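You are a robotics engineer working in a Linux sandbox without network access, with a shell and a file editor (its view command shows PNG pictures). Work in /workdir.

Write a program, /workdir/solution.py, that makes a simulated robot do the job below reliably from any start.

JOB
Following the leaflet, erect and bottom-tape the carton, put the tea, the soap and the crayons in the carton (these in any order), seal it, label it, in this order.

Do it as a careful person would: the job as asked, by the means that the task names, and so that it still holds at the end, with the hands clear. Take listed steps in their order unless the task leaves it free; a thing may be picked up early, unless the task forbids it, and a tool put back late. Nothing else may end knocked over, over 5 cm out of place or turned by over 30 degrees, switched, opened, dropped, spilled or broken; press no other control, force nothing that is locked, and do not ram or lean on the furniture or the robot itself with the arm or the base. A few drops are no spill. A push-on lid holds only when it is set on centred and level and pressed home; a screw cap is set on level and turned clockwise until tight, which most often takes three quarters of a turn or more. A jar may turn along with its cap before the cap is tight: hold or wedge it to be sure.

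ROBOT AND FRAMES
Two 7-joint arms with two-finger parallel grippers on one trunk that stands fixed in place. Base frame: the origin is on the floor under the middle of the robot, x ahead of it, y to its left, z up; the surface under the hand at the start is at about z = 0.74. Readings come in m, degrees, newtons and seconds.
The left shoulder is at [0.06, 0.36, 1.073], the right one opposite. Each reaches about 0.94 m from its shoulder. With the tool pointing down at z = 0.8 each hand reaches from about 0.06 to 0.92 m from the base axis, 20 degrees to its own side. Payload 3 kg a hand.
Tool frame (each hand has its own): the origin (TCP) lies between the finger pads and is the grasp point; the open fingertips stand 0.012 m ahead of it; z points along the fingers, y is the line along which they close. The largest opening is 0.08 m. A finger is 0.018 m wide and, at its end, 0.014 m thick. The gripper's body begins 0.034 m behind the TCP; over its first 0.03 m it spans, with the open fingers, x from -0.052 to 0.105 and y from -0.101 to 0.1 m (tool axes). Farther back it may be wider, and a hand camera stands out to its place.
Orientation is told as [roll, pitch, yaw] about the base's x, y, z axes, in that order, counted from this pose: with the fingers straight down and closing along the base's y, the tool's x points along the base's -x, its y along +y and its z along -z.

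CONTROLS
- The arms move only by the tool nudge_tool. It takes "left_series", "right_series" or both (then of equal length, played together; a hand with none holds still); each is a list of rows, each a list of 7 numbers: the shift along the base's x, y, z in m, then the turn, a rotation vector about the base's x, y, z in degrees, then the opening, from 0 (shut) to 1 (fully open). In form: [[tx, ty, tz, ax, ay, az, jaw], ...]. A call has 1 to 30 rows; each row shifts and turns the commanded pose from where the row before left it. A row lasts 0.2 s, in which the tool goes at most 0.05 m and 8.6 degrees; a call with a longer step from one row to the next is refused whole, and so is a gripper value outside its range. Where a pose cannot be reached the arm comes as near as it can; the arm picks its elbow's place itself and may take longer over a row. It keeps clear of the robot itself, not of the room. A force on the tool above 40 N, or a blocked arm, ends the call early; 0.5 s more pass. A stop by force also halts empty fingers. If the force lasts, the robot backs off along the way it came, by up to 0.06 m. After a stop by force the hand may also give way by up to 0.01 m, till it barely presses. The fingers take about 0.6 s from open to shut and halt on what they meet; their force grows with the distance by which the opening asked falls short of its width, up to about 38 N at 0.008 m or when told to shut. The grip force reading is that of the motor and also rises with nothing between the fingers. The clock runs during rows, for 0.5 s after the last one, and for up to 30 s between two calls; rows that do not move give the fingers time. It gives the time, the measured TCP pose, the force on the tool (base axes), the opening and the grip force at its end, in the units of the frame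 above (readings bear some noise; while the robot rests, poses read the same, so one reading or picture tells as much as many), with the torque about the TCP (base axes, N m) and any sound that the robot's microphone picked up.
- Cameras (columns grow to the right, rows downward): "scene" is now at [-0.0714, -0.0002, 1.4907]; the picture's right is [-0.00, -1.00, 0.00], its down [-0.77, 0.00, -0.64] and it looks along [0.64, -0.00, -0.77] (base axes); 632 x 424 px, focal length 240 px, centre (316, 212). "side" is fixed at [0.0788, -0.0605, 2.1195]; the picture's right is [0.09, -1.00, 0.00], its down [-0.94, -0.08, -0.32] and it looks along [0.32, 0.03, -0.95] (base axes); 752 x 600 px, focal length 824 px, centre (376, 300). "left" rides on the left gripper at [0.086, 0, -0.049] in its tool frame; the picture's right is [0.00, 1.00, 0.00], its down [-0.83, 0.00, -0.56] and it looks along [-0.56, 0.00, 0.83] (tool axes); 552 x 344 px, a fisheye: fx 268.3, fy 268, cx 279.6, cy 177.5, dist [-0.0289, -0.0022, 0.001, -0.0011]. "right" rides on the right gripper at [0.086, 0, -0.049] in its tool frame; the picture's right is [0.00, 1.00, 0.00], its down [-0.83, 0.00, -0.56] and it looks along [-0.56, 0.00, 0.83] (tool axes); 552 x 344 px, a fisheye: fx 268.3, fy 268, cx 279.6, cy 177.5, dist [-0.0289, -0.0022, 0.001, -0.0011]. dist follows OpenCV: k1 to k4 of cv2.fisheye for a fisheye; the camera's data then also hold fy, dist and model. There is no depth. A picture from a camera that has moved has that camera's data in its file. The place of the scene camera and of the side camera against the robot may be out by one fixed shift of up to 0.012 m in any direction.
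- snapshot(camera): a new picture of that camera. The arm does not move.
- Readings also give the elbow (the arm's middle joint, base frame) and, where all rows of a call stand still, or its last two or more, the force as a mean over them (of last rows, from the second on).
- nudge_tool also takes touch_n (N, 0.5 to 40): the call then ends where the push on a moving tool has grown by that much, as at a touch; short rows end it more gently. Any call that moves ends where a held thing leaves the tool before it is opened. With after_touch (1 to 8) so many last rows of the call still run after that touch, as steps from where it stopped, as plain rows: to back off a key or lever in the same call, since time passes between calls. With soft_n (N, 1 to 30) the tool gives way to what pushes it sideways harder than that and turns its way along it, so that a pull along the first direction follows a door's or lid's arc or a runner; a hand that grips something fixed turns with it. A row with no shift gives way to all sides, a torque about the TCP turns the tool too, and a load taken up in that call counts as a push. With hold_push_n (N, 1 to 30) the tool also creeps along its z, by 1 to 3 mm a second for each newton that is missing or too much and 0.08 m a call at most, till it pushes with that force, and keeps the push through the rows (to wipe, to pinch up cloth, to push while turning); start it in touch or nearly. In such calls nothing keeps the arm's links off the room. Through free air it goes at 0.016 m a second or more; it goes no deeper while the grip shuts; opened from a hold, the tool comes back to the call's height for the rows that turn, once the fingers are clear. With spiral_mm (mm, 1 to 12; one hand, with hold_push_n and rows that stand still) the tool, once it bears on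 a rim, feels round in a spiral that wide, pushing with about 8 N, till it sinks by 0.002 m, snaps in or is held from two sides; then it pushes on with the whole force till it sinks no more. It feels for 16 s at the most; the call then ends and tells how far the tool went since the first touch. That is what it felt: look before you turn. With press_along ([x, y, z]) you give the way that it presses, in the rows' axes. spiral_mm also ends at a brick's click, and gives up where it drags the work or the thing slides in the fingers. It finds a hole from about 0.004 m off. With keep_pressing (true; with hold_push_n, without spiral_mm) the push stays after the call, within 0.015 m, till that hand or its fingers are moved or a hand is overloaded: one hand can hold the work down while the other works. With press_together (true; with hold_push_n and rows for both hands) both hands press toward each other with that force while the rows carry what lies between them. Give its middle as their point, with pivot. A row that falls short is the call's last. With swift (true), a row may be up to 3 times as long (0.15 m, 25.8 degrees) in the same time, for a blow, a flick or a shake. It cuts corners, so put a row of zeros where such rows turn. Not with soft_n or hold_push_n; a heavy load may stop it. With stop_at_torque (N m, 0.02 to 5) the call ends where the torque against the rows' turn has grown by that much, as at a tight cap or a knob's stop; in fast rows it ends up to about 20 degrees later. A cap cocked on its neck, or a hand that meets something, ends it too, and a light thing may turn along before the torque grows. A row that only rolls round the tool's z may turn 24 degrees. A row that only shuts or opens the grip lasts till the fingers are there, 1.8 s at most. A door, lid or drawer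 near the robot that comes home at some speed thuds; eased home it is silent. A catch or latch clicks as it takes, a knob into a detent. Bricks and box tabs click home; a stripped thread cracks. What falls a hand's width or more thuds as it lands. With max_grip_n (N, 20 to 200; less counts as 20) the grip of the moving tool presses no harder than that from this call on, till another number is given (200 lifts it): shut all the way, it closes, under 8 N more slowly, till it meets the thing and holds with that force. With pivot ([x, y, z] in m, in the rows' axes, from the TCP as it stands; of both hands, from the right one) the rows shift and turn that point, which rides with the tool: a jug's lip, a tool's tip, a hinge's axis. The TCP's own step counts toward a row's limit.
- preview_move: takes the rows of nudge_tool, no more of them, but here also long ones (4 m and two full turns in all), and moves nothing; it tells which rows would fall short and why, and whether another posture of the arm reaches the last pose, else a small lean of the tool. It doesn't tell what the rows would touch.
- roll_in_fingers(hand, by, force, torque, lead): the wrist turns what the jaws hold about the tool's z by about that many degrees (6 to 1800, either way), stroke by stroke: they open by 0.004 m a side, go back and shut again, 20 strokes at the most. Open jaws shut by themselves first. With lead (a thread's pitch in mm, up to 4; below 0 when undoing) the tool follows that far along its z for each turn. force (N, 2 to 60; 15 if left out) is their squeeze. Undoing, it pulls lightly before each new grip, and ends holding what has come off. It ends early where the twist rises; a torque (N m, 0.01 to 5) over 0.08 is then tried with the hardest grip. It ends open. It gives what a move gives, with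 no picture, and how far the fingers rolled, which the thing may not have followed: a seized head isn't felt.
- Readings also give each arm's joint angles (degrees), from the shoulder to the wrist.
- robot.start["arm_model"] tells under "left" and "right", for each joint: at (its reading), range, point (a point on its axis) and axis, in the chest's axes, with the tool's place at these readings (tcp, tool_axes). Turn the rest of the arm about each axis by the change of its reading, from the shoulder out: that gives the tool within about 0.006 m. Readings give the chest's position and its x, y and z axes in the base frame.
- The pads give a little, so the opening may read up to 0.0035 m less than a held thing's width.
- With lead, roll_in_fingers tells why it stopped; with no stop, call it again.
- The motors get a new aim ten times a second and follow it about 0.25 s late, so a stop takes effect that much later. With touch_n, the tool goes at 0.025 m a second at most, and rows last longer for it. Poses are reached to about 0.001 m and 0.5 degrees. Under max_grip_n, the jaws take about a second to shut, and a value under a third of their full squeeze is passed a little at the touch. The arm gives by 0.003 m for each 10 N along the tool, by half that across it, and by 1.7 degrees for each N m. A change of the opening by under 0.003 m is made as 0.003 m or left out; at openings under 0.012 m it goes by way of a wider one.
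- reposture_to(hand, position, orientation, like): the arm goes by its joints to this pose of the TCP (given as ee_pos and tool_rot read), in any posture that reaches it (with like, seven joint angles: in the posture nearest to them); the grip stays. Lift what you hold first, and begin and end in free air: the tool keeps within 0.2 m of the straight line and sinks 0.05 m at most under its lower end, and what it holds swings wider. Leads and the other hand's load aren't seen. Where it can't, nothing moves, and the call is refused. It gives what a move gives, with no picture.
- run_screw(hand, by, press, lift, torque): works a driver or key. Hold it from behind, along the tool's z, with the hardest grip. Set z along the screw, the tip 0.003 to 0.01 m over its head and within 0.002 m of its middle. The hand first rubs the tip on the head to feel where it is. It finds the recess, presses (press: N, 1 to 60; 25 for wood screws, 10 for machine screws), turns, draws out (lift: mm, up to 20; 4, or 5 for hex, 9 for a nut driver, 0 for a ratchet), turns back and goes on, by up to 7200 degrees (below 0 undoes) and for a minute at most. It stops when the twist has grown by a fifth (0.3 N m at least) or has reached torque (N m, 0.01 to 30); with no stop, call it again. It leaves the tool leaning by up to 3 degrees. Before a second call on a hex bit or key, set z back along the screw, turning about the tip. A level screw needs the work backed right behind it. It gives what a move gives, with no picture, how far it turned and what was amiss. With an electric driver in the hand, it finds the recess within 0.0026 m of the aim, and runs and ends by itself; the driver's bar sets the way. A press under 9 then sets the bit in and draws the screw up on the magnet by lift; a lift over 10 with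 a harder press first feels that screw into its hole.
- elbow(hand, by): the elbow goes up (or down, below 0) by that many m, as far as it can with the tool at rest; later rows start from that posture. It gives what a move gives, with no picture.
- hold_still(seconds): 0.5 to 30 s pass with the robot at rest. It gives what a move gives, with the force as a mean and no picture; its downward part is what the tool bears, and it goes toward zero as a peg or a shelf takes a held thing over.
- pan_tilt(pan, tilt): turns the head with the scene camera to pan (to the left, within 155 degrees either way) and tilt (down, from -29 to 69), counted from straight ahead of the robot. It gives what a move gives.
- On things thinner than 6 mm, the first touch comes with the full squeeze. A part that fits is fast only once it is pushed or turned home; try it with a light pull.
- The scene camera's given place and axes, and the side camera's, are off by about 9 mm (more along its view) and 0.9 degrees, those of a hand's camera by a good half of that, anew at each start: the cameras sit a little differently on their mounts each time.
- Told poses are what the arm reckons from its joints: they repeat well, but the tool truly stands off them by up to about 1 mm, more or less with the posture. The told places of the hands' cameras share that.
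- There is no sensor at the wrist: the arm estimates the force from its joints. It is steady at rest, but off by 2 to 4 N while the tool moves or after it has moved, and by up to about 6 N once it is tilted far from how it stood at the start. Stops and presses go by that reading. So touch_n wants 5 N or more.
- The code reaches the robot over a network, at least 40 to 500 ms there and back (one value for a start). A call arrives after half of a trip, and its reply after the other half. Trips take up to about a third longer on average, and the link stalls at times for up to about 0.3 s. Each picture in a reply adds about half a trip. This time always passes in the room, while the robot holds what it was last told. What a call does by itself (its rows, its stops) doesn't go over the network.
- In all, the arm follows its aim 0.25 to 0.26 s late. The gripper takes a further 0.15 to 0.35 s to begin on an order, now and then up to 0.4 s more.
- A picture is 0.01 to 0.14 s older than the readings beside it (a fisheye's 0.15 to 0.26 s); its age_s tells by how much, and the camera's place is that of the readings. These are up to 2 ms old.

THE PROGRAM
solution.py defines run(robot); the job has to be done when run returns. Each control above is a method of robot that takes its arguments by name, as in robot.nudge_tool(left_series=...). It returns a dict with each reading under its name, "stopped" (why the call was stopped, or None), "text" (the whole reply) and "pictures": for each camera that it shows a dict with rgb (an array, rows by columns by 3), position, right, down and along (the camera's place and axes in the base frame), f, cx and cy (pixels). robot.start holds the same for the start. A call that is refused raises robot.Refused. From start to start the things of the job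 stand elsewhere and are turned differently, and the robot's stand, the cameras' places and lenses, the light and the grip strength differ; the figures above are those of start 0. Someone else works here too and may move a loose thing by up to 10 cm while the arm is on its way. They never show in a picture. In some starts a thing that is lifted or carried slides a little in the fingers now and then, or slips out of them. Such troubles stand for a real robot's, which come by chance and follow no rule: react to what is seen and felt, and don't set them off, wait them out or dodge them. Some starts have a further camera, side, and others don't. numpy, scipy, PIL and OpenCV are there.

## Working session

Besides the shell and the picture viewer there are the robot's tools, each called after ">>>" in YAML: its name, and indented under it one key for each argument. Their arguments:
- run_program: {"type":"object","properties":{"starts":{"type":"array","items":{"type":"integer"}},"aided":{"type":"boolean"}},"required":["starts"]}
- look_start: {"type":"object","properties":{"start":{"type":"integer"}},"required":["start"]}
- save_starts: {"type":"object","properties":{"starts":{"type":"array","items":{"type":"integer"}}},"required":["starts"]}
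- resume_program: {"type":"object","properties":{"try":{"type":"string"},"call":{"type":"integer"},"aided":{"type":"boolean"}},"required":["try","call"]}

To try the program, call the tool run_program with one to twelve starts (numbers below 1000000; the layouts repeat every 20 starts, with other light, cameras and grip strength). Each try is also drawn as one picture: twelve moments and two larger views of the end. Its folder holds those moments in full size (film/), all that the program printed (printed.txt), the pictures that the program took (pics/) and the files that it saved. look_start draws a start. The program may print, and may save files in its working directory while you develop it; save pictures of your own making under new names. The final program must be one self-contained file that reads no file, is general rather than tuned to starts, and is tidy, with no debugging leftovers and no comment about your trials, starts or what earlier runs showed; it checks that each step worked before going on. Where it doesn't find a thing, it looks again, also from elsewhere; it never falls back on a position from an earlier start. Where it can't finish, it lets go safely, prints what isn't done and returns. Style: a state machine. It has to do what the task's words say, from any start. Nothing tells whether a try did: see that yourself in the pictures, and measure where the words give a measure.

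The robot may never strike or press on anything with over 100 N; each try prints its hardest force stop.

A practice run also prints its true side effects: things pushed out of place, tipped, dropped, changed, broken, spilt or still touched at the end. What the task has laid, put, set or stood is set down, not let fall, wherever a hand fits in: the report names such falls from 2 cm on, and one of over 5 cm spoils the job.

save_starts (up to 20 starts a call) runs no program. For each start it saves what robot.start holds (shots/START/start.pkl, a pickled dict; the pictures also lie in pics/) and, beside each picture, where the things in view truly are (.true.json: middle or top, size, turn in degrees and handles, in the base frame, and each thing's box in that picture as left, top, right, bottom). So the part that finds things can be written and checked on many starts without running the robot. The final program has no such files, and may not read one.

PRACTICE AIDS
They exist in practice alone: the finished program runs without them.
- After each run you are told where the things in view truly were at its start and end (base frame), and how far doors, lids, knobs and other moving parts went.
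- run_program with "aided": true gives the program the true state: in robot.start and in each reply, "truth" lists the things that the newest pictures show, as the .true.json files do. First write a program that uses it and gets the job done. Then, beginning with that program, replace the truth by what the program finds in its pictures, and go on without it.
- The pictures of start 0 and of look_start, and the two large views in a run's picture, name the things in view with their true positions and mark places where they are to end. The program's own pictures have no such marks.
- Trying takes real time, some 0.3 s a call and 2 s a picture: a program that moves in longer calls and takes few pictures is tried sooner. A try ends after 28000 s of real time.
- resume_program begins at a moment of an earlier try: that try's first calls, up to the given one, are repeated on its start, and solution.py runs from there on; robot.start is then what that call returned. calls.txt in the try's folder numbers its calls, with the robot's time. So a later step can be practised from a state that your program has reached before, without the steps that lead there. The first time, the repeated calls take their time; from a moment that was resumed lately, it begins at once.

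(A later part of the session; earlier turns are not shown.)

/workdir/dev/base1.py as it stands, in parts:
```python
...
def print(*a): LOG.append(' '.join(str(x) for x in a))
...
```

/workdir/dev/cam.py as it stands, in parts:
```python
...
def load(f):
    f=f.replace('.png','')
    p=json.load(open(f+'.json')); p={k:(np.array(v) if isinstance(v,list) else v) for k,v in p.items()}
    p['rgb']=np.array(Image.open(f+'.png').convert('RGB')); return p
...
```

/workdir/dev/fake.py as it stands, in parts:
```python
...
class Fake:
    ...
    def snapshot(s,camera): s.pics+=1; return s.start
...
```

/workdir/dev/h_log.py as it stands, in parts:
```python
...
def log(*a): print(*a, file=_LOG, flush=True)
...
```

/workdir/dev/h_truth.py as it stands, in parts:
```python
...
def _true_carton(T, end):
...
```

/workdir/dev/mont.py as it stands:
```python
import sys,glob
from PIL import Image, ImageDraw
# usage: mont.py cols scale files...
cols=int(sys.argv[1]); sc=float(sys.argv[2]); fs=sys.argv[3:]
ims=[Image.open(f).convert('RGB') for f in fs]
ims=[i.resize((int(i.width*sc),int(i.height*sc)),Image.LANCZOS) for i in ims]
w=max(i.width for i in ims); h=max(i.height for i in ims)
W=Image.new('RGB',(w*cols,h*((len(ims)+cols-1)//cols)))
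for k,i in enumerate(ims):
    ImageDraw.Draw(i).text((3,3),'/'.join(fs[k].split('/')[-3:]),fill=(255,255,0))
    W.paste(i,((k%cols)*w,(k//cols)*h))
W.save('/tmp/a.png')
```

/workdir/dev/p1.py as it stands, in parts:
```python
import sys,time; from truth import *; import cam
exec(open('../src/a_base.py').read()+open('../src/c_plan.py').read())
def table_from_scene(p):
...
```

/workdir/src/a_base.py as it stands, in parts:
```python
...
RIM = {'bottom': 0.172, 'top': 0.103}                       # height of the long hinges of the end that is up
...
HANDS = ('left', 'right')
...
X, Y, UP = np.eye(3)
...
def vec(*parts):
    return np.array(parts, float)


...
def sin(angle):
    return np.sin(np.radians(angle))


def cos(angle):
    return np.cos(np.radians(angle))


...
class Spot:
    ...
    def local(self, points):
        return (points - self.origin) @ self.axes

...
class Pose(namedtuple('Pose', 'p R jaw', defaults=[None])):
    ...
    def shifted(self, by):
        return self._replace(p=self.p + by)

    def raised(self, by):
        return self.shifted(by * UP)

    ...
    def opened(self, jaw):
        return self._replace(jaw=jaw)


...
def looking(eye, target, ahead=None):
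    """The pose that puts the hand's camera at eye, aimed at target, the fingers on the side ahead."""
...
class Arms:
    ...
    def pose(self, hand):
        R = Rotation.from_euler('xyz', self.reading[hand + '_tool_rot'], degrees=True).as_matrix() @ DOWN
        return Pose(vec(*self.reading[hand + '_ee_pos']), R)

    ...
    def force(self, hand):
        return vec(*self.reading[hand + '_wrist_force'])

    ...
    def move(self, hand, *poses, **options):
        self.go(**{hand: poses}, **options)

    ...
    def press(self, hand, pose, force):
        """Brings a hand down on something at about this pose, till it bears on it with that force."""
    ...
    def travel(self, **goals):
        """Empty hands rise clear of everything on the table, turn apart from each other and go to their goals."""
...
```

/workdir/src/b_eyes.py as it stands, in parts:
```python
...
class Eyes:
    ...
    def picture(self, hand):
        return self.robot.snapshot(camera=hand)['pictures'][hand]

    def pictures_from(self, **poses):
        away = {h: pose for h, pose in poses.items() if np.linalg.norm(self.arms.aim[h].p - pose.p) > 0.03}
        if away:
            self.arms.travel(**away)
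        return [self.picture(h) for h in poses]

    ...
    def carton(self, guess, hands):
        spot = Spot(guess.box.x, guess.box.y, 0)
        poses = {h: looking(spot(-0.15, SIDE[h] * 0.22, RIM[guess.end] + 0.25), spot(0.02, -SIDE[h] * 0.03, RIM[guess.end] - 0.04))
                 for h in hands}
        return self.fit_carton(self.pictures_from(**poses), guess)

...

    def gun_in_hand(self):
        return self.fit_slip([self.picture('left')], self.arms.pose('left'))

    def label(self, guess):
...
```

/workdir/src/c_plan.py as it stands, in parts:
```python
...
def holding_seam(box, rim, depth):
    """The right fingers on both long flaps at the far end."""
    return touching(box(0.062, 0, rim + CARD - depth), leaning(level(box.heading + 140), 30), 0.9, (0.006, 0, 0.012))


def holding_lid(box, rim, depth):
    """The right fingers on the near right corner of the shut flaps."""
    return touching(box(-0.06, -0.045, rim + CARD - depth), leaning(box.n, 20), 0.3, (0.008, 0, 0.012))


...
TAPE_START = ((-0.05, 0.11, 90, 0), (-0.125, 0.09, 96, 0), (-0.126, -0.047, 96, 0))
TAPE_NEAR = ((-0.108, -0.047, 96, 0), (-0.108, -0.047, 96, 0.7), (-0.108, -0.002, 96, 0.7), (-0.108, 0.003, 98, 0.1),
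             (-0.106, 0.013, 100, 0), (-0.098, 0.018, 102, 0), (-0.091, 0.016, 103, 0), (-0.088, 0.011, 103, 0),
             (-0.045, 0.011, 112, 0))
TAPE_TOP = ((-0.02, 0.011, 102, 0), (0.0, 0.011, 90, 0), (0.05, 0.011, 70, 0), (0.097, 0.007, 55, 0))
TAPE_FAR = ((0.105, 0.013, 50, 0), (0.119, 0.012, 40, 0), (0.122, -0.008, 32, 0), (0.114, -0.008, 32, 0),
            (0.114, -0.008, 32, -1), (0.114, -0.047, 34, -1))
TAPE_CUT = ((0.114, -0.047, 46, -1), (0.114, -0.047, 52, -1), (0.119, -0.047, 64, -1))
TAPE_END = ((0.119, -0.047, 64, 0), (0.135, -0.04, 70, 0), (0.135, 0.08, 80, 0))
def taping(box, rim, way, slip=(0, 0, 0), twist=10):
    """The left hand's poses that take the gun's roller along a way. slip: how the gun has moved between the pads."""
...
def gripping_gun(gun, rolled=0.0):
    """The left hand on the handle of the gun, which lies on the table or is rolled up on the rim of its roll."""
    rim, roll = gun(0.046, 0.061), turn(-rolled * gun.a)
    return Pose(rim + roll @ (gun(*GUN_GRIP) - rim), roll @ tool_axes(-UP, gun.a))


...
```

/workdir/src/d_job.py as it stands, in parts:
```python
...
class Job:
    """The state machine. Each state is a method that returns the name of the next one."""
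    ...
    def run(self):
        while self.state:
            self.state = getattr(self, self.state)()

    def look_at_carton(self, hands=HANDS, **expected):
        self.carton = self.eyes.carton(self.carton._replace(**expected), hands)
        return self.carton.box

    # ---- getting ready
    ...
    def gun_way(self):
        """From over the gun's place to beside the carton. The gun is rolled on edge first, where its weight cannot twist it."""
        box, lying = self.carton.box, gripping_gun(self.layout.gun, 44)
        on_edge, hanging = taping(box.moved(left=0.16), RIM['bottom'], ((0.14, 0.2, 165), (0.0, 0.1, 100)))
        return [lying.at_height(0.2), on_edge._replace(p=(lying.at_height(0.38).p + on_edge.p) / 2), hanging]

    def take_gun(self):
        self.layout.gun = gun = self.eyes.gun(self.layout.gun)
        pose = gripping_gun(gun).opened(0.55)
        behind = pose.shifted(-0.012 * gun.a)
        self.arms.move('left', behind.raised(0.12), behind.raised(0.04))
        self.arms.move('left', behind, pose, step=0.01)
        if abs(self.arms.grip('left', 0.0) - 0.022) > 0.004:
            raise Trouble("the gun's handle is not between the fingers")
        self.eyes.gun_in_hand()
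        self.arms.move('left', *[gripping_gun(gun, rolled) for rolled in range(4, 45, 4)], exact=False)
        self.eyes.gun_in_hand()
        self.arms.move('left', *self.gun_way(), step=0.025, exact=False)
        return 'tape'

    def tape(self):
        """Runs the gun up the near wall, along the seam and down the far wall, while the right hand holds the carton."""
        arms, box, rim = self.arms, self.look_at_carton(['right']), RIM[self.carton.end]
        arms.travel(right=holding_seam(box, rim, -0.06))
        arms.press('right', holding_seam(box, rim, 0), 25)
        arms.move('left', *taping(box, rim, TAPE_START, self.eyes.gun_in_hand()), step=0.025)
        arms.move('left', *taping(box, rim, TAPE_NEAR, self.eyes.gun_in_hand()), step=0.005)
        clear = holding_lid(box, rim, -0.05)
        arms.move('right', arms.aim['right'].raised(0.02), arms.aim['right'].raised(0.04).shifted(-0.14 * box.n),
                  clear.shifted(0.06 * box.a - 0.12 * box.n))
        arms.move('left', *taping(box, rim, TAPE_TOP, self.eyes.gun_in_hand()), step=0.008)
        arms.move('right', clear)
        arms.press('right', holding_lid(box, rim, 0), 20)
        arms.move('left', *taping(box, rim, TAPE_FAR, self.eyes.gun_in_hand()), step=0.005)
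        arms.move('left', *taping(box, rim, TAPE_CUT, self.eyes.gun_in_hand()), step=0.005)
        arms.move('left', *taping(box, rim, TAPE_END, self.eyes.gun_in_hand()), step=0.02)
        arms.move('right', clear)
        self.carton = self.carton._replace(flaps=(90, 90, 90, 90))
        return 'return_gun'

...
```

```bash
cd /workdir && python3 - <<'E'
import re
s=open('src/d_job.py').read()
s=s.replace("((0.14, 0.2, 165), (0.0, 0.1, 100))","((0.14, 0.2, 165, 0), (0.0, 0.1, 100, 0))")
s=s.replace("""        self.eyes.gun_in_hand()
        self.arms.move('left', *[gripping_gun(gun, rolled) for rolled in range(4, 45, 4)], exact=False)
        self.eyes.gun_in_hand()
""","""        self.arms.move('left', *[gripping_gun(gun, rolled) for rolled in range(4, 45, 4)], exact=False)
""")
a=s.index("        arms.travel(right=holding_seam(box, rim, -0.06))"); b=s.index("        arms.move('right', clear)\n        self.carton = self.carton._replace(flaps=(90")
s=s[:a]+'''        slip = self.eyes.gun_in_hand(box)
        twist = np.interp(arms.reading['left_grasp_force'], (18, 26, 38), (22, 10, 4))

        def roll(way, step):
            arms.move('left', *taping(box, rim, way, slip, twist), step=step)

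        arms.travel(right=holding_seam(box, rim, -0.06))
        arms.press('right', holding_seam(box, rim, 0.004), 25)
        roll(TAPE_START, 0.025)
        roll(TAPE_NEAR, 0.005)
        clear = holding_lid(box, rim, -0.05)
        arms.move('right', arms.aim['right'].raised(0.02), arms.aim['right'].raised(0.04).shifted(-0.14 * box.n),
                  clear.shifted(0.06 * box.a - 0.12 * box.n))
        roll(TAPE_TOP, 0.008)
        arms.move('right', clear)
        arms.press('right', holding_lid(box, rim, 0.004), 20)
        roll(TAPE_FAR, 0.005)
        roll(TAPE_CUT, 0.005)
        roll(TAPE_END, 0.02)
'''+s[b:]
s=s.replace("""            self.state = getattr(self, self.state)()
""","""            try:
                self.state = getattr(self, self.state)()
            except Trouble as trouble:
                if 'left the tool' not in str(trouble) or self.state not in ('take_gun', 'pack', 'make_room'):
                    raise
""")
open('src/d_job.py','w').write(s)
s=open('src/b_eyes.py').read()
s=s.replace("""    def gun_in_hand(self):
        return self.fit_slip([self.picture('left')], self.arms.pose('left'))
""","""    def gun_in_hand(self, box):
        hand = self.arms.pose('left')
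        eye = hand.p + 0.18 * box.a - 0.19 * box.n + 0.08 * UP
        return self.fit_slip(self.pictures_from(right=looking(eye, hand.p - 0.03 * UP)), hand)
""")
open('src/b_eyes.py','w').write(s)
s=open('src/c_plan.py').read()
s=s.replace("((-0.02, 0.011, 102, 0), (0.0, 0.011, 90, 0), (0.05, 0.011, 70, 0), (0.097, 0.007, 55, 0))","((-0.02, 0.01, 102, 0), (0.0, 0.01, 90, 0), (0.05, 0.009, 70, 0), (0.097, 0.006, 55, 0))")
open('src/c_plan.py','w').write(s)
E
./B truth resume=51_3@256 && grep -n "^26[0-9]" runs/051_start3/log.txt | cut -c1-250
```

```text
147:260 take_gun+5 nudge t658 L F-2,-2,2 w43.6 q-7,25,-5,140,8,14,-191 
148:261 take_gun+6 nudge t660 L F1,-2,0 w22.0 q-7,25,-5,140,8,14,-191 
150:263 take_gun+9 nudge t663 L F1,0,-2 w22.0 q-89,45,55,130,3,42,-208 
152:265 take_gun+11 nudge t665 L F0,-1,1 w0.0 q-105,48,73,132,-7,49,-195 stopped in row 4 (left hand): the held thing left the tool; the commanded pose is now the measured one
```

>>> resume_program:
  try: "051_start3"
  call: 256
  aided: true

```text
start 3: the program ran to its end; ended at 719 s after 28 calls; force stops 0; side effects: return gun is still touched; soap was let fall 2 cm into its place; picture: runs/055_start3/film.png
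truly, at the start (base frame, m): tea middle [0.534, -0.035, 0.77], turned 101.0 degrees; carton inside top [0.445, 0.25, 0.813], turned -90.0 degrees; soap middle [0.355, -0.08, 0.757], turned -178.0 degrees; crayons middle [0.459, -0.301, 0.754], turned 99.0 degrees; return waybill middle [0.565, -0.19, 0.815], turned -90.0 degrees; label feeder middle [0.591, -0.19, 0.777], turned -90.0 degrees; carton left wall middle [0.49, 0.28, 0.748], turned to 2.0 degrees (shut 90.0, open 0.0); carton left bottom flap middle [0.408, 0.28, 0.748], turned to 0.0 degrees (shut 90.0, open 0.0); carton front bottom flap middle [0.404, 0.25, 0.742], turned to 0.0 degrees (shut 90.0, open 0.0); carton left top flap middle [0.572, 0.28, 0.748], turned to 0.0 degrees (shut 90.0, open 0.0); carton front top flap middle [0.576, 0.25, 0.742], turned to 0.0 degrees (shut 90.0, open 0.0); carton back wall middle [0.49, 0.11, 0.751], turned to 178.0 degrees (shut 90.0, open 0.0); carton back bottom flap middle [0.404, 0.11, 0.751], turned to 0.0 degrees (shut 90.0, open 0.0); carton back top flap middle [0.576, 0.11, 0.751], turned to 0.0 degrees (shut 90.0, open 0.0); carton right wall middle [0.49, 0.08, 0.744], turned to 2.0 degrees (shut 90.0, open 0.0); carton right bottom flap middle [0.408, 0.08, 0.744], turned to -0.0 degrees (shut 90.0, open 0.0)
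truly, at the end (base frame, m): carton middle [0.665, 0.195, 0.792], turned -16.0 degrees; carton inside top [0.645, 0.126, 0.748], turned -16.0 degrees; soap middle [0.674, 0.121, 0.764], turned 73.0 degrees; crayons middle [0.691, 0.115, 0.795], turned 73.0 degrees; return waybill middle [0.565, -0.19, 0.815], turned -90.0 degrees; red tape gun middle [0.572, 0.138, 0.985], turned 171.0 degrees; carton left top flap middle [0.585, 0.145, 0.839], turned to 89.7 degrees (shut 90.0, open 0.0); carton back top flap middle [0.64, 0.09, 0.843], turned to 89.7 degrees (shut 90.0, open 0.0); carton left wall middle [0.55, 0.154, 0.792], turned to 87.6 degrees (shut 90.0, open 0.0); carton front top flap middle [0.655, 0.161, 0.843], turned to 89.8 degrees (shut 90.0, open 0.0); carton right top flap middle [0.711, 0.106, 0.839], turned to 89.7 degrees (shut 90.0, open 0.0); carton left bottom flap middle [0.585, 0.145, 0.746], turned to 89.7 degrees (shut 90.0, open 0.0); carton back wall middle [0.63, 0.056, 0.793], turned to 92.4 degrees (shut 90.0, open 0.0); carton right wall middle [0.745, 0.097, 0.792], turned to 87.6 degrees (shut 90.0, open 0.0); carton back bottom flap middle [0.64, 0.09, 0.742], turned to 89.9 degrees (shut 90.0, open 0.0); carton front bottom flap middle [0.655, 0.161, 0.742], turned to 89.9 degrees (shut 90.0, open 0.0)
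truly, parts that move: carton left wall turns from 90 (shut) to 0 (open) degrees: 2 at the start, 2 to 87.6 on the way, 87.6 at the end; carton left bottom flap turns from 90 (shut) to 0 (open) degrees: 0 at the start, 0 to 90 on the way, 89.7 at the end; carton front bottom flap turns from 90 (shut) to 0 (open) degrees: 0 at the start, 0 to 90.3 on the way, 89.9 at the end; carton left top flap turns from 90 (shut) to 0 (open) degrees: 0 at the start, 0 to 90 on the way, 89.7 at the end; carton front top flap turns from 90 (shut) to 0 (open) degrees: 0 at the start, -118.2 to 90.9 on the way, 89.8 at the end; carton back wall turns from 90 (shut) to 0 (open) degrees: 178 at the start, 92.4 to 178 on the way, 92.4 at the end; carton back bottom flap turns from 90 (shut) to 0 (open) degrees: 0 at the start, 0 to 90.3 on the way, 89.9 at the end; carton back top flap turns from 90 (shut) to 0 (open) degrees: 0 at the start, -118.1 to 90.3 on the way, 89.7 at the end
284 tape <run_path>.Trouble: there is nothing under the right hand
```

```bash
cd /workdir && bash L 055; ls runs/055_start3/film runs/055_start3/pics | head -60
```

```text
/workdir/runs/055_start3
== take_gun @256
257 pictures_from+3 t651 L F-1,-1,1 w79.6 
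   see gun (0.539, 0.502) heading 10.0
259 take_gun+4 t657 L F-1,0,2 w43.6 
260 take_gun+5 t659 L F-1,0,2 w43.6 
261 take_gun+6 t661 L F-1,0,1 w22.0 
262 take_gun+8 t664 L F0,-1,-2 w22.0 
263 take_gun+9 t670 L F-3,2,-2 w22.0 
== tape @263
   see carton ((0.452, 0.182) heading -19.0, 92.4, (88.3, 88.2, 42.2, 41.6), 'top')
265 pictures_from+3 t673 R F-2,3,1 w79.6 
   see slip (0.0018, -0.0006, 0.6485)
267 tape+9 t677 R F-1,3,2 w71.6 
268 tape+10 t678 R F-2,2,9 w71.0 
269 tape+10 t680 R F-1,0,11 w70.8 
270 tape+10 t681 R F-2,1,17 w70.8 
271 tape+10 t682 R F-4,-1,23 w70.8 
272 roll+1 t687 L F-3,2,-2 w22.0 
273 roll+1 t694 L F-10,3,-1 w30.4 heard: rip, snap, rip, snap, rip, rip, rip, rip 
274 tape+14 t698 R F0,1,1 w24.2 
275 roll+1 t704 L F-4,1,-2 w22.0 
276 roll+1 t707 L F-4,1,0 w22.0 
277 tape+17 t709 R F-1,1,0 w24.2 
278 tape+18 t710 R F-3,1,0 w24.2 
279 tape+18 t712 R F-1,2,1 w24.2 
280 tape+18 t713 R F-2,0,0 w24.2 
281 tape+18 t714 R F-2,2,1 w24.2 
282 tape+18 t716 R F-2,1,0 w24.2 
283 tape+18 t717 R F-1,0,1 w24.2 
284 tape+18 t718 R F-1,1,1 w24.2 
<run_path>.Trouble: there is nothing under the right hand

real 94 cpu 1
runs/055_start3/film:
00_307s.png
01_324s.png
02_361s.png
03_385s.png
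04_429s.png
05_453s.png
06_506s.png
07_536s.png
08_597s.png
09_636s.png
10_707s.png
11_719s.png

runs/055_start3/pics:
306_right.json
306_right.png
308_left.json
308_left.png
315_right.json
315_right.png
317_right.json
317_right.png
```

View /workdir/runs/055_start3/film.png

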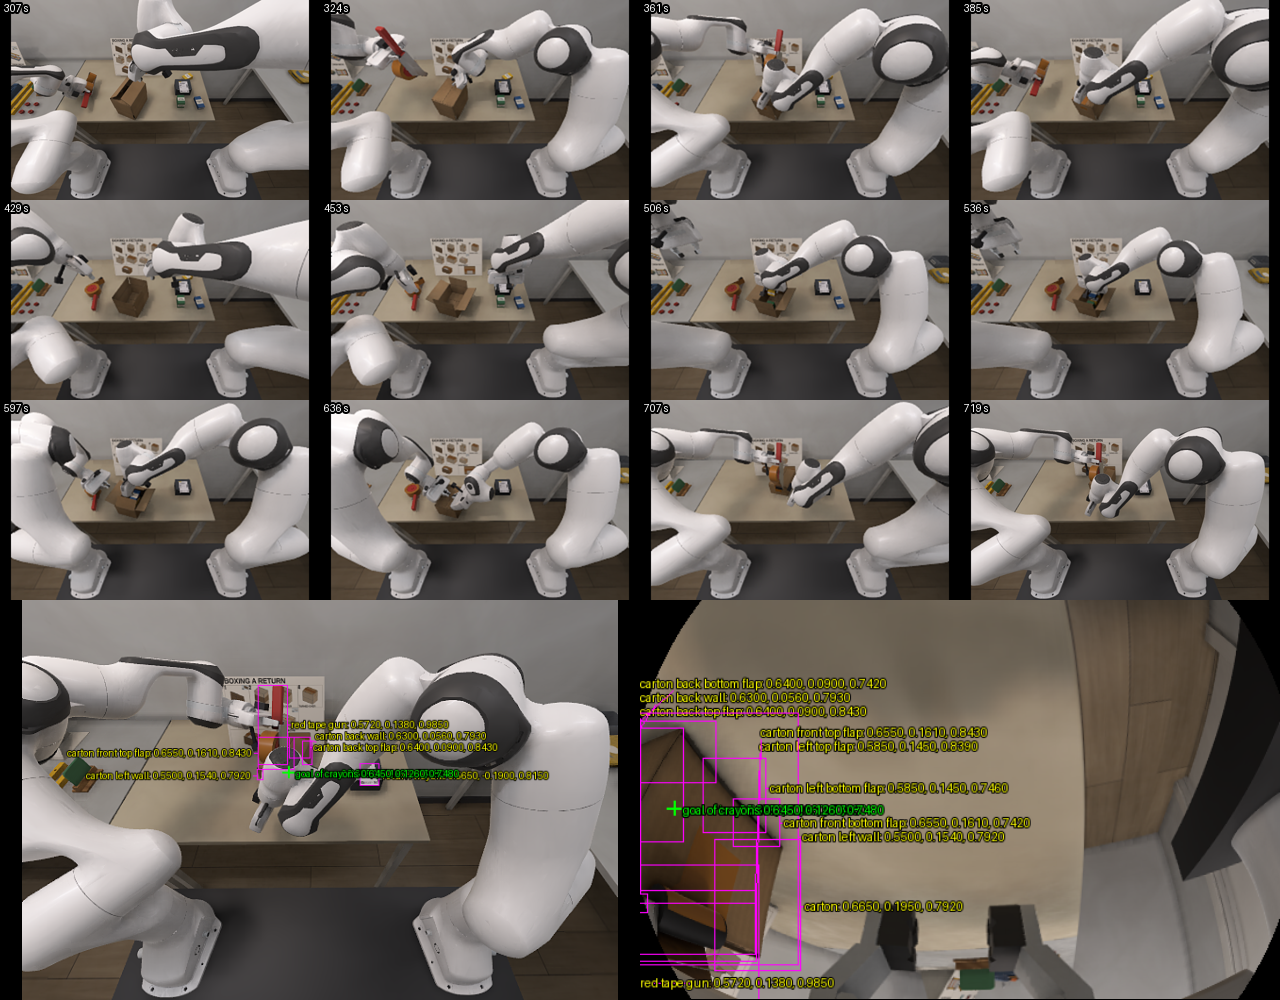

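```bash
cd /workdir && bash L 054 0 150 | cut -c1-150; python3 - <<'E'
import pickle
R=pickle.load(open('runs/055_start3/rec.pkl','rb'))
for r in R: print(r['kind'], r['T'].get('red tape gun'))
E
```

```text
/workdir/runs/054_start3
== tape @127
128 run+2 t317 R F0,1,3 w72.0 
129 run+2 t318 R F-1,3,9 w71.6 
130 run+2 t320 R F-2,3,10 w71.2 
131 run+2 t321 R F-3,3,15 w71.0 
132 run+2 t322 R F-4,3,21 w71.0 
133 run+2 t323 R F-4,3,23 w71.0 
   > Carton(box=(0.444, 0.187) heading -21.7, skew=87.3, flaps=(90.0, 90.0, 90.3, 90.3), end='bottom')
135 run+2 t328 L F-2,2,-2 w22.0 
136 run+2 t329 L F-5,2,-2 w22.0 
   > (-0.108, -0.047, 96, 0) [-5.3  0.5 -2.4] [-5.3  1.7 24.1] 0.022 [-1.4 -0.6  1. ] []
137 run+2 t330 L F-8,4,-3 w26.6 heard: rip 
   > (-0.108, -0.047, 96, 0.7) [-9.3  0.3 -2.9] [-3.9 -0.1 23.7] 0.0266 [-2.2 -0.8  0.8] ['heard: rip']
138 run+2 t333 L F-8,4,-3 w26.6 heard: rip 
   > (-0.108, -0.002, 96, 0.7) [-8.7  0.5 -3. ] [-2.6  0.5 23.5] 0.0266 [-2.2 -0.6 -0.1] ['heard: rip']
139 run+2 t336 L F-3,1,4 w22.6 heard: rip, rip 
   > (-0.045, 0.011, 112, 0) [-3.  -0.   3.9] [-2.7  1.  23. ] 0.0226 [-0.9 -0.1  1.7] ['heard: rip, rip']
   see slip (0.0067, 0.0034, 4.3863)
141 run+2 t340 R F-1,2,1 w23.6 
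142 run+2 t342 L F-3,1,0 w22.4 
   > (-0.02, 0.011, 102, 0) [-2.9 -0.1  0.5] [-1.   0.7  1.1] 0.0224 [-0.1  0.  -0. ] []
143 run+2 t345 L F-4,1,2 w22.0 heard: rip 
   > (0.0, 0.011, 90, 0) [-4.  -0.1  1.6] [-1.7  0.5 -0.9] 0.022 [-0.8  0.7  1. ] ['heard: rip']
144 run+2 t350 L F-3,1,-2 w22.0 heard: rip, rip, rip 
   > (0.05, 0.011, 70, 0) [-3.1  0.2 -1.6] [-1.2  0.2  0.9] 0.022 [ 0.4 -0.3  0.5] ['heard: rip, rip, rip']
145 run+2 t354 L F-3,2,5 w22.0 heard: rip, rip, rip 
   > (0.097, 0.007, 55, 0) [-3.3  0.5  4.6] [-0.9 -0.6 -0.1] 0.022 [-0.2 -0.1  2.3] ['heard: rip, rip, rip']
146 run+2 t355 R F-1,0,-1 w23.6 
147 run+2 t357 R F-1,2,1 w23.6 
148 run+2 t358 R F-2,0,8 w23.6 
149 run+2 t360 R F-2,0,14 w23.6 
150 run+2 t360 R F-3,-1,17 w23.6 
gun {'name': 'red tape gun', 'centre': [0.539, 0.502, 0.769], 'size': [0.307, 0.125, 0.058], 'yaw': 10.0, 'tilt': 0, 'foot_top_z': [0.74, 0.798], 'handles': [[0.45, 0.469, 0.769]], 'call': 258}
carton {'name': 'red tape gun', 'centre': [0.435, 0.359, 1.139], 'size': [0.307, 0.125, 0.058], 'yaw': -21.0, 'tilt': 90, 'foot_top_z': [0.976, 1.301], 'handles': [[0.435, 0.359, 1.234]], 'call': 264}
slip {'name': 'red tape gun', 'centre': [0.435, 0.359, 1.139], 'size': [0.307, 0.125, 0.058], 'yaw': -22.0, 'tilt': 90, 'foot_top_z': [0.977, 1.301], 'handles': [[0.436, 0.359, 1.234]], 'call': 266}
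```

```bash
cd /workdir && python3 dev/mont.py 2 1 runs/055_start3/pics/308_left.png runs/055_start3/pics/315_right.png runs/055_start3/pics/317_right.png
```

```text
(no output)
```

View /tmp/a.png

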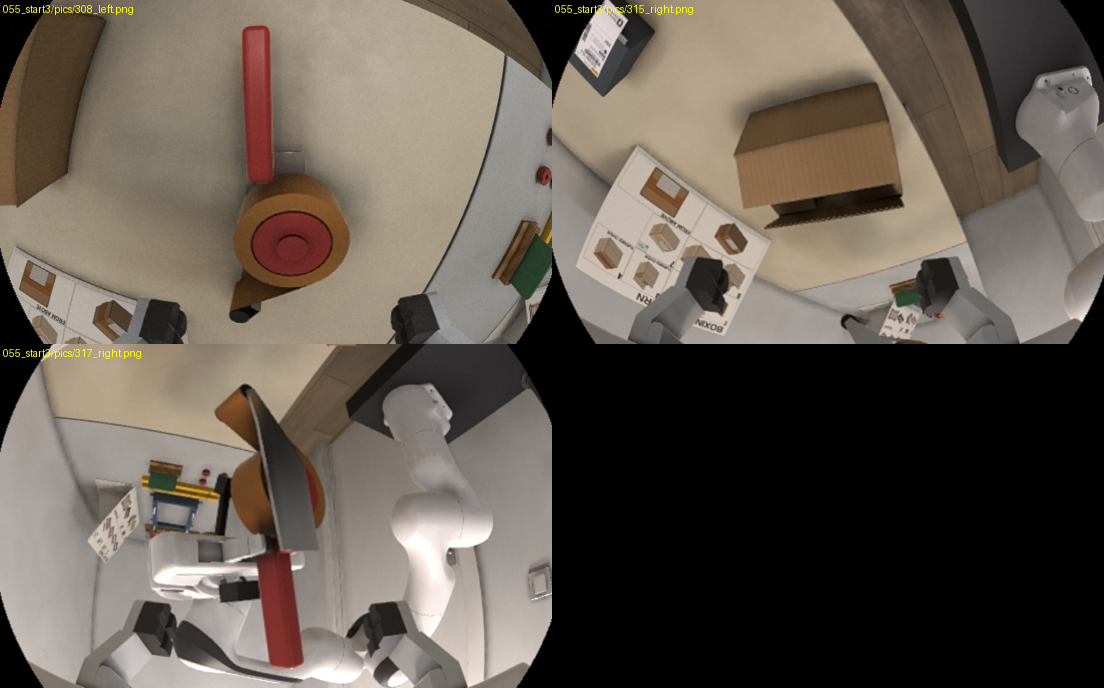

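```bash
cd /workdir && cat > dev/x2.py <<'E'
def _x(self):
    arms, box, rim = self.arms, self.carton.box, RIM[self.carton.end]
    for h, j in zip(HANDS, (0.0, 0.9)): arms.aim[h] = arms.pose(h).opened(j)
    def car(): self.eyes.robot.snapshot('scene'); log('   >', _true_carton(_T, self.carton.end))
    slip = (0.0018, -0.0006, 0.6)
    def roller():
        self.eyes.robot.snapshot('left'); g = _T['red tape gun']; c, h = (box.local(np.array(v)) for v in (g['centre'], g['handles'][0]))
        d = c - h; dip = np.degrees(np.arctan2(-d[2], -d[0])) + 9.6
        nose = vec(-cos(dip), 0, -sin(dip)); y = np.cross(Y, nose); r = c + 0.142 * nose - 0.053 * y
        return np.round((r - rim * UP) * 1000), round(dip, 1), round(np.degrees(np.arctan2(d[1], 0.094)), 1)
    def to(*w):
        arms.move('left', *taping(box, rim, w, slip, 22), step=0.005); r = arms.reading
        log('   >', w[-1], np.round(arms.force('left') @ box.axes, 1), r['left_width'], *roller(), [l for l in r['text'].splitlines() if l.startswith('heard')])
    car(); log(roller())
    to(TAPE_NEAR[0]); to(TAPE_NEAR[1]); to((-0.108, -0.025, 96, 0.7))
    for w in TAPE_NEAR[2:]: to(w)
    car()
Job.tape = _x
E
./B truth resume=55_3@263 extra=dev/x2.py
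```

```text
(no output)
```

>>> resume_program:
  try: "055_start3"
  call: 272
  aided: true

```text
start 3: the program ran to its end; ended at 706 s after 23 calls; force stops 0; side effects: return box back top is still touched; return box front top is still touched; return gun is still touched; soap was let fall 2 cm into its place; picture: runs/056_start3/film.png
truly, at the start (base frame, m): tea middle [0.534, -0.035, 0.77], turned 101.0 degrees; carton inside top [0.445, 0.25, 0.813], turned -90.0 degrees; soap middle [0.355, -0.08, 0.757], turned -178.0 degrees; crayons middle [0.459, -0.301, 0.754], turned 99.0 degrees; return waybill middle [0.565, -0.19, 0.815], turned -90.0 degrees; label feeder middle [0.591, -0.19, 0.777], turned -90.0 degrees; carton left wall middle [0.49, 0.28, 0.748], turned to 2.0 degrees (shut 90.0, open 0.0); carton left bottom flap middle [0.408, 0.28, 0.748], turned to 0.0 degrees (shut 90.0, open 0.0); carton front bottom flap middle [0.404, 0.25, 0.742], turned to 0.0 degrees (shut 90.0, open 0.0); carton left top flap middle [0.572, 0.28, 0.748], turned to 0.0 degrees (shut 90.0, open 0.0); carton front top flap middle [0.576, 0.25, 0.742], turned to 0.0 degrees (shut 90.0, open 0.0); carton back wall middle [0.49, 0.11, 0.751], turned to 178.0 degrees (shut 90.0, open 0.0); carton back bottom flap middle [0.404, 0.11, 0.751], turned to 0.0 degrees (shut 90.0, open 0.0); carton back top flap middle [0.576, 0.11, 0.751], turned to 0.0 degrees (shut 90.0, open 0.0); carton right wall middle [0.49, 0.08, 0.744], turned to 2.0 degrees (shut 90.0, open 0.0); carton right bottom flap middle [0.408, 0.08, 0.744], turned to -0.0 degrees (shut 90.0, open 0.0)
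truly, at the end (base frame, m): carton middle [0.473, 0.252, 0.792], turned -19.0 degrees; tea middle [0.398, 0.206, 0.777], turned -110.0 degrees; soap middle [0.475, 0.178, 0.763], turned 71.0 degrees; crayons middle [0.49, 0.172, 0.796], turned 71.0 degrees; return waybill middle [0.565, -0.19, 0.815], turned -90.0 degrees; carton right top flap middle [0.515, 0.16, 0.839], turned to 90.0 degrees (shut 90.0, open 0.0); red tape gun middle [0.299, 0.235, 0.958], turned -124.0 degrees; carton back top flap middle [0.444, 0.148, 0.843], turned to 90.3 degrees (shut 90.0, open 0.0); carton front top flap middle [0.462, 0.218, 0.843], turned to 90.3 degrees (shut 90.0, open 0.0); carton right wall middle [0.549, 0.15, 0.792], turned to 87.6 degrees (shut 90.0, open 0.0); carton right bottom flap middle [0.515, 0.16, 0.745], turned to 89.7 degrees (shut 90.0, open 0.0); carton back wall middle [0.432, 0.114, 0.792], turned to 92.4 degrees (shut 90.0, open 0.0); carton left top flap middle [0.391, 0.205, 0.839], turned to 90.0 degrees (shut 90.0, open 0.0); carton front bottom flap middle [0.462, 0.218, 0.742], turned to 90.0 degrees (shut 90.0, open 0.0); carton left wall middle [0.356, 0.215, 0.792], turned to 87.6 degrees (shut 90.0, open 0.0); leaflet middle [0.869, 0.18, 0.873], turned -90.0 degrees
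truly, parts that move: carton left wall turns from 90 (shut) to 0 (open) degrees: 2 at the start, 2 to 87.6 on the way, 87.6 at the end; carton left bottom flap turns from 90 (shut) to 0 (open) degrees: 0 at the start, 0 to 0 on the way, 0 at the end; carton front bottom flap turns from 90 (shut) to 0 (open) degrees: 0 at the start, 0 to 90 on the way, 90 at the end; carton left top flap turns from 90 (shut) to 0 (open) degrees: 0 at the start, 0 to 90 on the way, 90 at the end; carton front top flap turns from 90 (shut) to 0 (open) degrees: 0 at the start, 0 to 90.3 on the way, 90.3 at the end; carton back wall turns from 90 (shut) to 0 (open) degrees: 178 at the start, 92.4 to 178 on the way, 92.4 at the end; carton back bottom flap turns from 90 (shut) to 0 (open) degrees: 0 at the start, 0 to 0 on the way, 0 at the end; carton back top flap turns from 90 (shut) to 0 (open) degrees: 0 at the start, 0 to 90.3 on the way, 90.3 at the end
```

```bash
cd /workdir && bash L | grep -v '^[0-9]'
```

```text
/workdir/runs/056_start3
== tape @263
   > Carton(box=(0.451, 0.183) heading -18.6, skew=92.4, flaps=(90.0, 90.0, 90.3, 90.3), end='top')
(array([-130.,   -3.,  -49.]), np.float64(95.0), np.float64(0.3))
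   > (-0.108, -0.047, 96, 0) [-7.1 -0.7 -1.9] 0.022 [-115.   -0.  -50.] 93.9 -0.1 []
   > (-0.108, -0.047, 96, 0.7) [-9.5 -1.5 -2.2] 0.0268 [-115.   -2.  -55.] 94.2 -4.6 ['heard: rip, snap, rip']
   > (-0.108, -0.025, 96, 0.7) [-9.6 -0.7 -1.7] 0.0268 [-116.   -3.  -33.] 94.1 -4.6 ['heard: snap, rip']
   > (-0.108, -0.002, 96, 0.7) [-9.3  0.1 -2.7] 0.0268 [-114.   -2.   -9.] 94.6 -3.8 ['heard: rip']
   > (-0.108, 0.003, 98, 0.1) [-4.1  0.2 -2. ] 0.0228 [-114.   -2.   -6.] 96.1 -4.5 []
   > (-0.106, 0.013, 100, 0) [-4.5 -0.8 -0.9] 0.0222 [-113.   -1.    3.] 97.4 -4.7 []
   > (-0.098, 0.018, 102, 0) [-7.5 -0.9  0.6] 0.0224 [-109.   -2.    7.] 98.0 -4.5 ['heard: rip']
   > (-0.091, 0.016, 103, 0) [-9.2  0.4  3.5] 0.0236 [-111.   -3.    2.] 96.1 -4.5 []
   > (-0.088, 0.011, 103, 0) [-7.1  0.2 -1. ] 0.0244 [-115.   -2.   -6.] 93.6 -4.8 ['heard: rip']
   > (-0.045, 0.011, 112, 0) [-9.2 -0.5 -1.4] 0.0304 [-114.   -3.  -29.] 88.0 -5.5 ['heard: rip']
   > Carton(box=(0.451, 0.182) heading -18.6, skew=92.4, flaps=(90.0, 90.0, 90.3, 90.3), end='top')
real 47 cpu 1
```

```bash
cd /workdir && bash L 054 150 160 | grep '>' | cut -c1-150; cat > dev/x2.py <<'E'
def _x(self):
    arms, box, rim = self.arms, self.carton.box, RIM[self.carton.end]
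    for h, j in zip(HANDS, (0.0, 0.9)): arms.aim[h] = arms.pose(h).opened(j)
    def car(): self.eyes.robot.snapshot('scene'); log('   >', _true_carton(_T, self.carton.end))
    slip = (0.0018, -0.0006, 0.6)
    def roller():
        self.eyes.robot.snapshot('left'); g = _T['red tape gun']; c, h = (box.local(np.array(v)) for v in (g['centre'], g['handles'][0]))
        d = c - h; dip = np.degrees(np.arctan2(-d[2], -d[0])) + 9.6
        nose = vec(-cos(dip), 0, -sin(dip)); y = np.cross(Y, nose); r = c + 0.142 * nose - 0.053 * y
        return np.round((r - rim * UP) * 1000), round(dip, 1), round(np.degrees(np.arctan2(d[1], 0.094)), 1)
    def to(*w):
        arms.move('left', *taping(box, rim, w, slip, 1), step=0.005); r = arms.reading
        log('   >', w[-1], np.round(arms.force('left') @ box.axes, 1), round(vec(*r['left_ft_torque']) @ box.n, 2), r['left_width'], *roller(), [l for l in r['text'].splitlines() if l.startswith('heard')])
    to((-0.122, -0.052, 96, 0)); to((-0.108, -0.047, 96, 0)); to((-0.108, -0.039, 96, 7)); to((-0.108, -0.02, 96, 7)); to((-0.108, 0.002, 96, 7))
    to((-0.108, 0.009, 98, 1)); to((-0.106, 0.018, 100, 0)); to((-0.1, 0.027, 102, 0)); to((-0.091, 0.026, 103, 0))
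    for z in (0.021, 0.017, 0.013): to((-0.09, z, 103, 0))
    to((-0.045, 0.013, 112, 0))
    clear = holding_lid(box, rim, -0.05)
    arms.move('right', arms.aim['right'].raised(0.02), arms.aim['right'].raised(0.04).shifted(-0.14 * box.n), clear.shifted(0.06 * box.a - 0.12 * box.n))
    for w in ((-0.02, 0.013, 102, 0), (0.0, 0.013, 90, 0), (0.05, 0.012, 70, 0), (0.097, 0.009, 55, 0)): to(w)
    arms.move('right', clear); arms.press('right', holding_lid(box, rim, 0.004), 20); car()
    to((0.105, 0.013, 50, 0)); to((0.119, 0.012, 40, 0)); to((0.122, -0.006, 32, 0)); to((0.114, -0.008, 32, 0))
    to((0.114, -0.012, 32, -6)); to((0.114, -0.016, 32, -12)); to((0.114, -0.03, 33, -12)); to((0.114, -0.047, 34, -12))
    for x, a in ((0.114, 40), (0.114, 45), (0.114, 50), (0.115, 55), (0.117, 60)): to((x, -0.047, a, -12))
    for w in TAPE_END: to(w)
    car()
Job.tape = _x
E
./B truth resume=55_3@263 extra=dev/x2.py
```

```text
   > Carton(box=(0.445, 0.188) heading -21.2, skew=87.2, flaps=(90.0, 90.0, 90.3, 90.3), end='bottom')
   > (0.122, -0.008, 32, 0) [-2.5  0.5 -1.3] [-3.2 -0.5 18.8] 0.022 [-0.3  0.1  0.9] []
   > (0.114, -0.008, 32, 0) [ 0.2 -0.2 -1.8] [-3.2 -0.4 18.5] 0.0224 [0.  0.2 1.9] []
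   > (0.114, -0.008, 32, -0.25) [ 1.8  0.3 -2.5] [-3.4 -0.1 18.3] 0.0244 [0.  0.4 2. ] ['heard: rip']
   > (0.114, -0.008, 32, -0.5) [ 1.3 -0.2 -1.3] [-3.3 -0.2 18.1] 0.0264 [0.7 0.8 1.6] []
   > (0.114, -0.008, 32, -0.75) [ 3.2  0.5 -2.5] [-3.3 -0.1 18.4] 0.0286 [0.8 0.  2.1] []
   > (0.114, -0.008, 32, -1) [ 3.8  0.7 -1.5] [-3.4  0.3 18.1] 0.031 [1.1 0.6 1.5] []
   > (0.114, -0.02, 34, -1) [ 3.8 -0.3 -1.8] [-3.5  0.4 18. ] 0.0312 [1.4 0.8 1.6] ['heard: rip']
```

>>> resume_program:
  try: "055_start3"
  call: 272
  aided: true

```text
start 3: the program ran to its end; ended at 771 s after 72 calls; force stops 0; side effects: return box back top is still touched; return gun is still touched; soap was let fall 2 cm into its place; picture: runs/057_start3/film.png
truly, at the start (base frame, m): tea middle [0.534, -0.035, 0.77], turned 101.0 degrees; carton inside top [0.445, 0.25, 0.813], turned -90.0 degrees; soap middle [0.355, -0.08, 0.757], turned -178.0 degrees; crayons middle [0.459, -0.301, 0.754], turned 99.0 degrees; return waybill middle [0.565, -0.19, 0.815], turned -90.0 degrees; label feeder middle [0.591, -0.19, 0.777], turned -90.0 degrees; carton left wall middle [0.49, 0.28, 0.748], turned to 2.0 degrees (shut 90.0, open 0.0); carton left bottom flap middle [0.408, 0.28, 0.748], turned to 0.0 degrees (shut 90.0, open 0.0); carton front bottom flap middle [0.404, 0.25, 0.742], turned to 0.0 degrees (shut 90.0, open 0.0); carton left top flap middle [0.572, 0.28, 0.748], turned to 0.0 degrees (shut 90.0, open 0.0); carton front top flap middle [0.576, 0.25, 0.742], turned to 0.0 degrees (shut 90.0, open 0.0); carton back wall middle [0.49, 0.11, 0.751], turned to 178.0 degrees (shut 90.0, open 0.0); carton back bottom flap middle [0.404, 0.11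, 0.751], turned to 0.0 degrees (shut 90.0, open 0.0); carton back top flap middle [0.576, 0.11, 0.751], turned to 0.0 degrees (shut 90.0, open 0.0); carton right wall middle [0.49, 0.08, 0.744], turned to 2.0 degrees (shut 90.0, open 0.0); carton right bottom flap middle [0.408, 0.08, 0.744], turned to -0.0 degrees (shut 90.0, open 0.0)
truly, at the end (base frame, m): carton middle [0.473, 0.252, 0.792], turned -19.0 degrees; return waybill middle [0.565, -0.19, 0.815], turned -90.0 degrees; carton left top flap middle [0.391, 0.206, 0.839], turned to 90.0 degrees (shut 90.0, open 0.0); red tape gun middle [0.557, 0.144, 1.069], turned -58.0 degrees; carton back top flap middle [0.444, 0.148, 0.843], turned to 90.3 degrees (shut 90.0, open 0.0); carton left wall middle [0.356, 0.217, 0.792], turned to 87.5 degrees (shut 90.0, open 0.0); carton back wall middle [0.432, 0.115, 0.792], turned to 92.5 degrees (shut 90.0, open 0.0); carton front top flap middle [0.462, 0.219, 0.843], turned to 90.2 degrees (shut 90.0, open 0.0); carton right top flap middle [0.515, 0.161, 0.839], turned to 90.0 degrees (shut 90.0, open 0.0); carton right wall middle [0.549, 0.15, 0.792], turned to 87.5 degrees (shut 90.0, open 0.0); leaflet middle [0.869, 0.18, 0.873], turned -90.0 degrees; label feeder middle [0.591, -0.19, 0.777], turned -90.0 degrees
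truly, parts that move: carton left wall turns from 90 (shut) to 0 (open) degrees: 2 at the start, 2 to 87.6 on the way, 87.5 at the end; carton left bottom flap turns from 90 (shut) to 0 (open) degrees: 0 at the start, 0 to 0 on the way, 0 at the end; carton front bottom flap turns from 90 (shut) to 0 (open) degrees: 0 at the start, 0 to 0 on the way, 0 at the end; carton left top flap turns from 90 (shut) to 0 (open) degrees: 0 at the start, 0 to 90 on the way, 90 at the end; carton front top flap turns from 90 (shut) to 0 (open) degrees: 0 at the start, 0 to 90.4 on the way, 90.2 at the end; carton back wall turns from 90 (shut) to 0 (open) degrees: 178 at the start, 92.4 to 178 on the way, 92.5 at the end; carton back bottom flap turns from 90 (shut) to 0 (open) degrees: 0 at the start, 0 to 90 on the way, 90 at the end; carton back top flap turns from 90 (shut) to 0 (open) degrees: 0 at the start, 0 to 90.3 on the way, 90.3 at the end
```

```bash
cd /workdir && bash L | grep -v '^[0-9].* L F'
```

```text
/workdir/runs/057_start3
== tape @263
   > (-0.122, -0.052, 96, 0) [-3.5 -0.1 -1.1] -0.08 0.022 [-125.   -1.  -54.] 95.2 -0.3 []
   > (-0.108, -0.047, 96, 0) [-6.8 -0.9 -1.3] 0.28 0.022 [-115.   -0.  -50.] 93.9 -0.1 []
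   > (-0.108, -0.039, 96, 7) [-6.7 -0.2 -2.7] 0.41 0.0238 [-115.   -2.  -43.] 94.1 -2.6 ['heard: rip']
   > (-0.108, -0.02, 96, 7) [-5.5  0.2 -1.5] 0.34 0.024 [-114.   -3.  -25.] 94.4 -3.2 []
   > (-0.108, 0.002, 96, 7) [-7.6 -0.3 -0.8] 0.38 0.024 [-117.   -2.   -3.] 93.6 -2.8 []
   > (-0.108, 0.009, 98, 1) [-4.7  0.  -0.4] -0.01 0.022 [-110.   -1.    5.] 97.4 -2.8 []
   > (-0.106, 0.018, 100, 0) [-3.3  0.1 -1.3] -0.15 0.022 [-110.   -1.   13.] 98.7 -2.9 []
   > (-0.1, 0.027, 102, 0) [-3.8 -0.5 -1.3] -0.21 0.022 [-102.   -2.   22.] 101.2 -2.7 []
   > (-0.091, 0.026, 103, 0) [-2.3  0.7 -1.2] -0.14 0.022 [-94.  -2.  21.] 102.0 -3.0 []
   > (-0.09, 0.021, 103, 0) [-2.6 -0.3 -1.5] -0.08 0.022 [-93.  -2.  16.] 102.0 -3.0 []
   > (-0.09, 0.017, 103, 0) [-3.5 -0.6  0.9] -0.21 0.022 [-93.  -2.  12.] 102.0 -3.0 []
   > (-0.09, 0.013, 103, 0) [-4.9 -0.7  7.2] -0.62 0.022 [-88.  -2.  13.] 103.7 -2.4 ['heard: rip']
   > (-0.045, 0.013, 112, 0) [-3.5  0.5  5. ] -0.64 0.0224 [-42.  -2.  12.] 113.0 -2.9 ['heard: rip']
290 run+3 t713 R F-1,2,0 w24.2 
   > (-0.02, 0.013, 102, 0) [-4.8 -0.7  4.2] -0.51 0.0226 [-14.  -1.  12.] 104.2 -2.2 ['heard: rip, rip']
   > (0.0, 0.013, 90, 0) [-3.8 -0.9  6. ] -0.43 0.0226 [ 8. -0. 12.] 92.5 -1.9 ['heard: rip']
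   > (0.05, 0.012, 70, 0) [-4.  -0.2  4.3] -0.26 0.022 [45.  0. 12.] 68.8 -0.9 ['heard: rip, rip']
   > (0.097, 0.009, 55, 0) [-4.3 -0.6  5.9] 0.24 0.022 [90.  1. 12.] 52.9 -0.3 ['heard: rip, rip, rip']
299 run+3 t732 R F-1,0,1 w24.2 
300 run+3 t733 R F-3,-1,13 w24.2 
301 run+3 t735 R F-7,-7,27 w24.2 
   > Carton(box=(0.452, 0.182) heading -18.9, skew=92.4, flaps=(90.0, 90.0, 90.3, 90.3), end='top')
   > (0.105, 0.013, 50, 0) [-3.5 -1.8 -1.5] -0.39 0.022 [102.   0.  13.] 49.5 -0.5 []
   > (0.119, 0.012, 40, 0) [-2.9 -0.7 -1.9] -0.45 0.022 [115.   1.  13.] 39.3 -0.7 []
   > (0.122, -0.006, 32, 0) [-3.6  0.6 -1.9] -0.41 0.022 [118.   0.  -4.] 31.3 -0.6 []
   > (0.114, -0.008, 32, 0) [-0.  -1.2 -1.7] -0.74 0.0224 [116.   2. -11.] 33.8 -0.4 []
   > (0.114, -0.012, 32, -6) [-0.4 -0.7 -1.9] -0.81 0.0244 [115.   0. -16.] 33.8 -0.4 []
   > (0.114, -0.016, 32, -12) [ 1.1  0.7 -0.5] -0.81 0.026 [116.   1. -21.] 33.8 -0.9 ['heard: rip']
   > (0.114, -0.03, 33, -12) [-1.1  0.3 -1.6] -0.61 0.026 [115.   1. -34.] 34.5 -0.2 []
   > (0.114, -0.047, 34, -12) [-0.9 -0.  -1.3] -0.66 0.026 [113.   1. -50.] 35.1 -0.2 []
   > (0.114, -0.047, 40, -12) [-0.8 -0.8 -0.6] -0.71 0.026 [116.   1. -51.] 41.4 -0.3 []
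   > (0.114, -0.047, 45, -12) [-1.4 -0.2 -2.7] -0.76 0.026 [117.   1. -51.] 46.7 -0.4 ['heard: snap']
   > (0.114, -0.047, 50, -12) [ 0.7  0.2 -2.4] -0.67 0.0264 [119.   1. -51.] 52.1 -0.5 []
   > (0.115, -0.047, 55, -12) [ 0.3 -0.6 -2.7] -0.73 0.0264 [122.  -0. -51.] 57.9 -1.0 []
   > (0.117, -0.047, 60, -12) [-0.3 -0.5 -2.1] -0.77 0.0264 [123.   0. -49.] 62.2 -0.3 []
   > (0.119, -0.047, 64, 0) [-3.1 -0.7 -2.6] -0.28 0.0262 [159.  -0. -52.] 77.5 -0.7 []
   > (0.135, -0.04, 70, 0) [-2.1 -1.  -3. ] -0.29 0.026 [175.   0. -42.] 83.3 -0.0 []
   > (0.135, 0.08, 80, 0) [-3.4  0.  -3.4] -0.17 0.0248 [163.  -0.  84.] 89.5 -0.4 []
   > Carton(box=(0.452, 0.183) heading -19.1, skew=92.5, flaps=(90.0, 90.0, 90.2, 90.3), end='top')
real 154 cpu 1
```

```bash
cd /workdir && tail -2 runs/057_start3/calls.txt | cut -c1-100; cat > dev/x4.py <<'E'
_rg = Job.return_gun
def _x(self):
    arms, box, rim = self.arms, self.carton.box, RIM[self.carton.end]
    for h, j in zip(HANDS, (0.0, 0.3)): arms.aim[h] = arms.pose(h).opened(j)
    arms.move('right', holding_lid(box, rim, -0.05))
    self.carton = self.carton._replace(flaps=(90, 90, 90, 90))
    r = _rg(self)
    self.eyes.pictures_from(left=looking(box(-0.22, 0.1, rim + 0.17), box(-0.07, 0, rim)), right=looking(box(0.21, -0.12, rim + 0.19), box(0.07, 0, rim)))
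    return r
Job.return_gun = _x
E
./B truth resume=55_3@263 state=return_gun extra=dev/x4.py
```

```text
343 769.9 s snapshot
344 770.3 s snapshot
```

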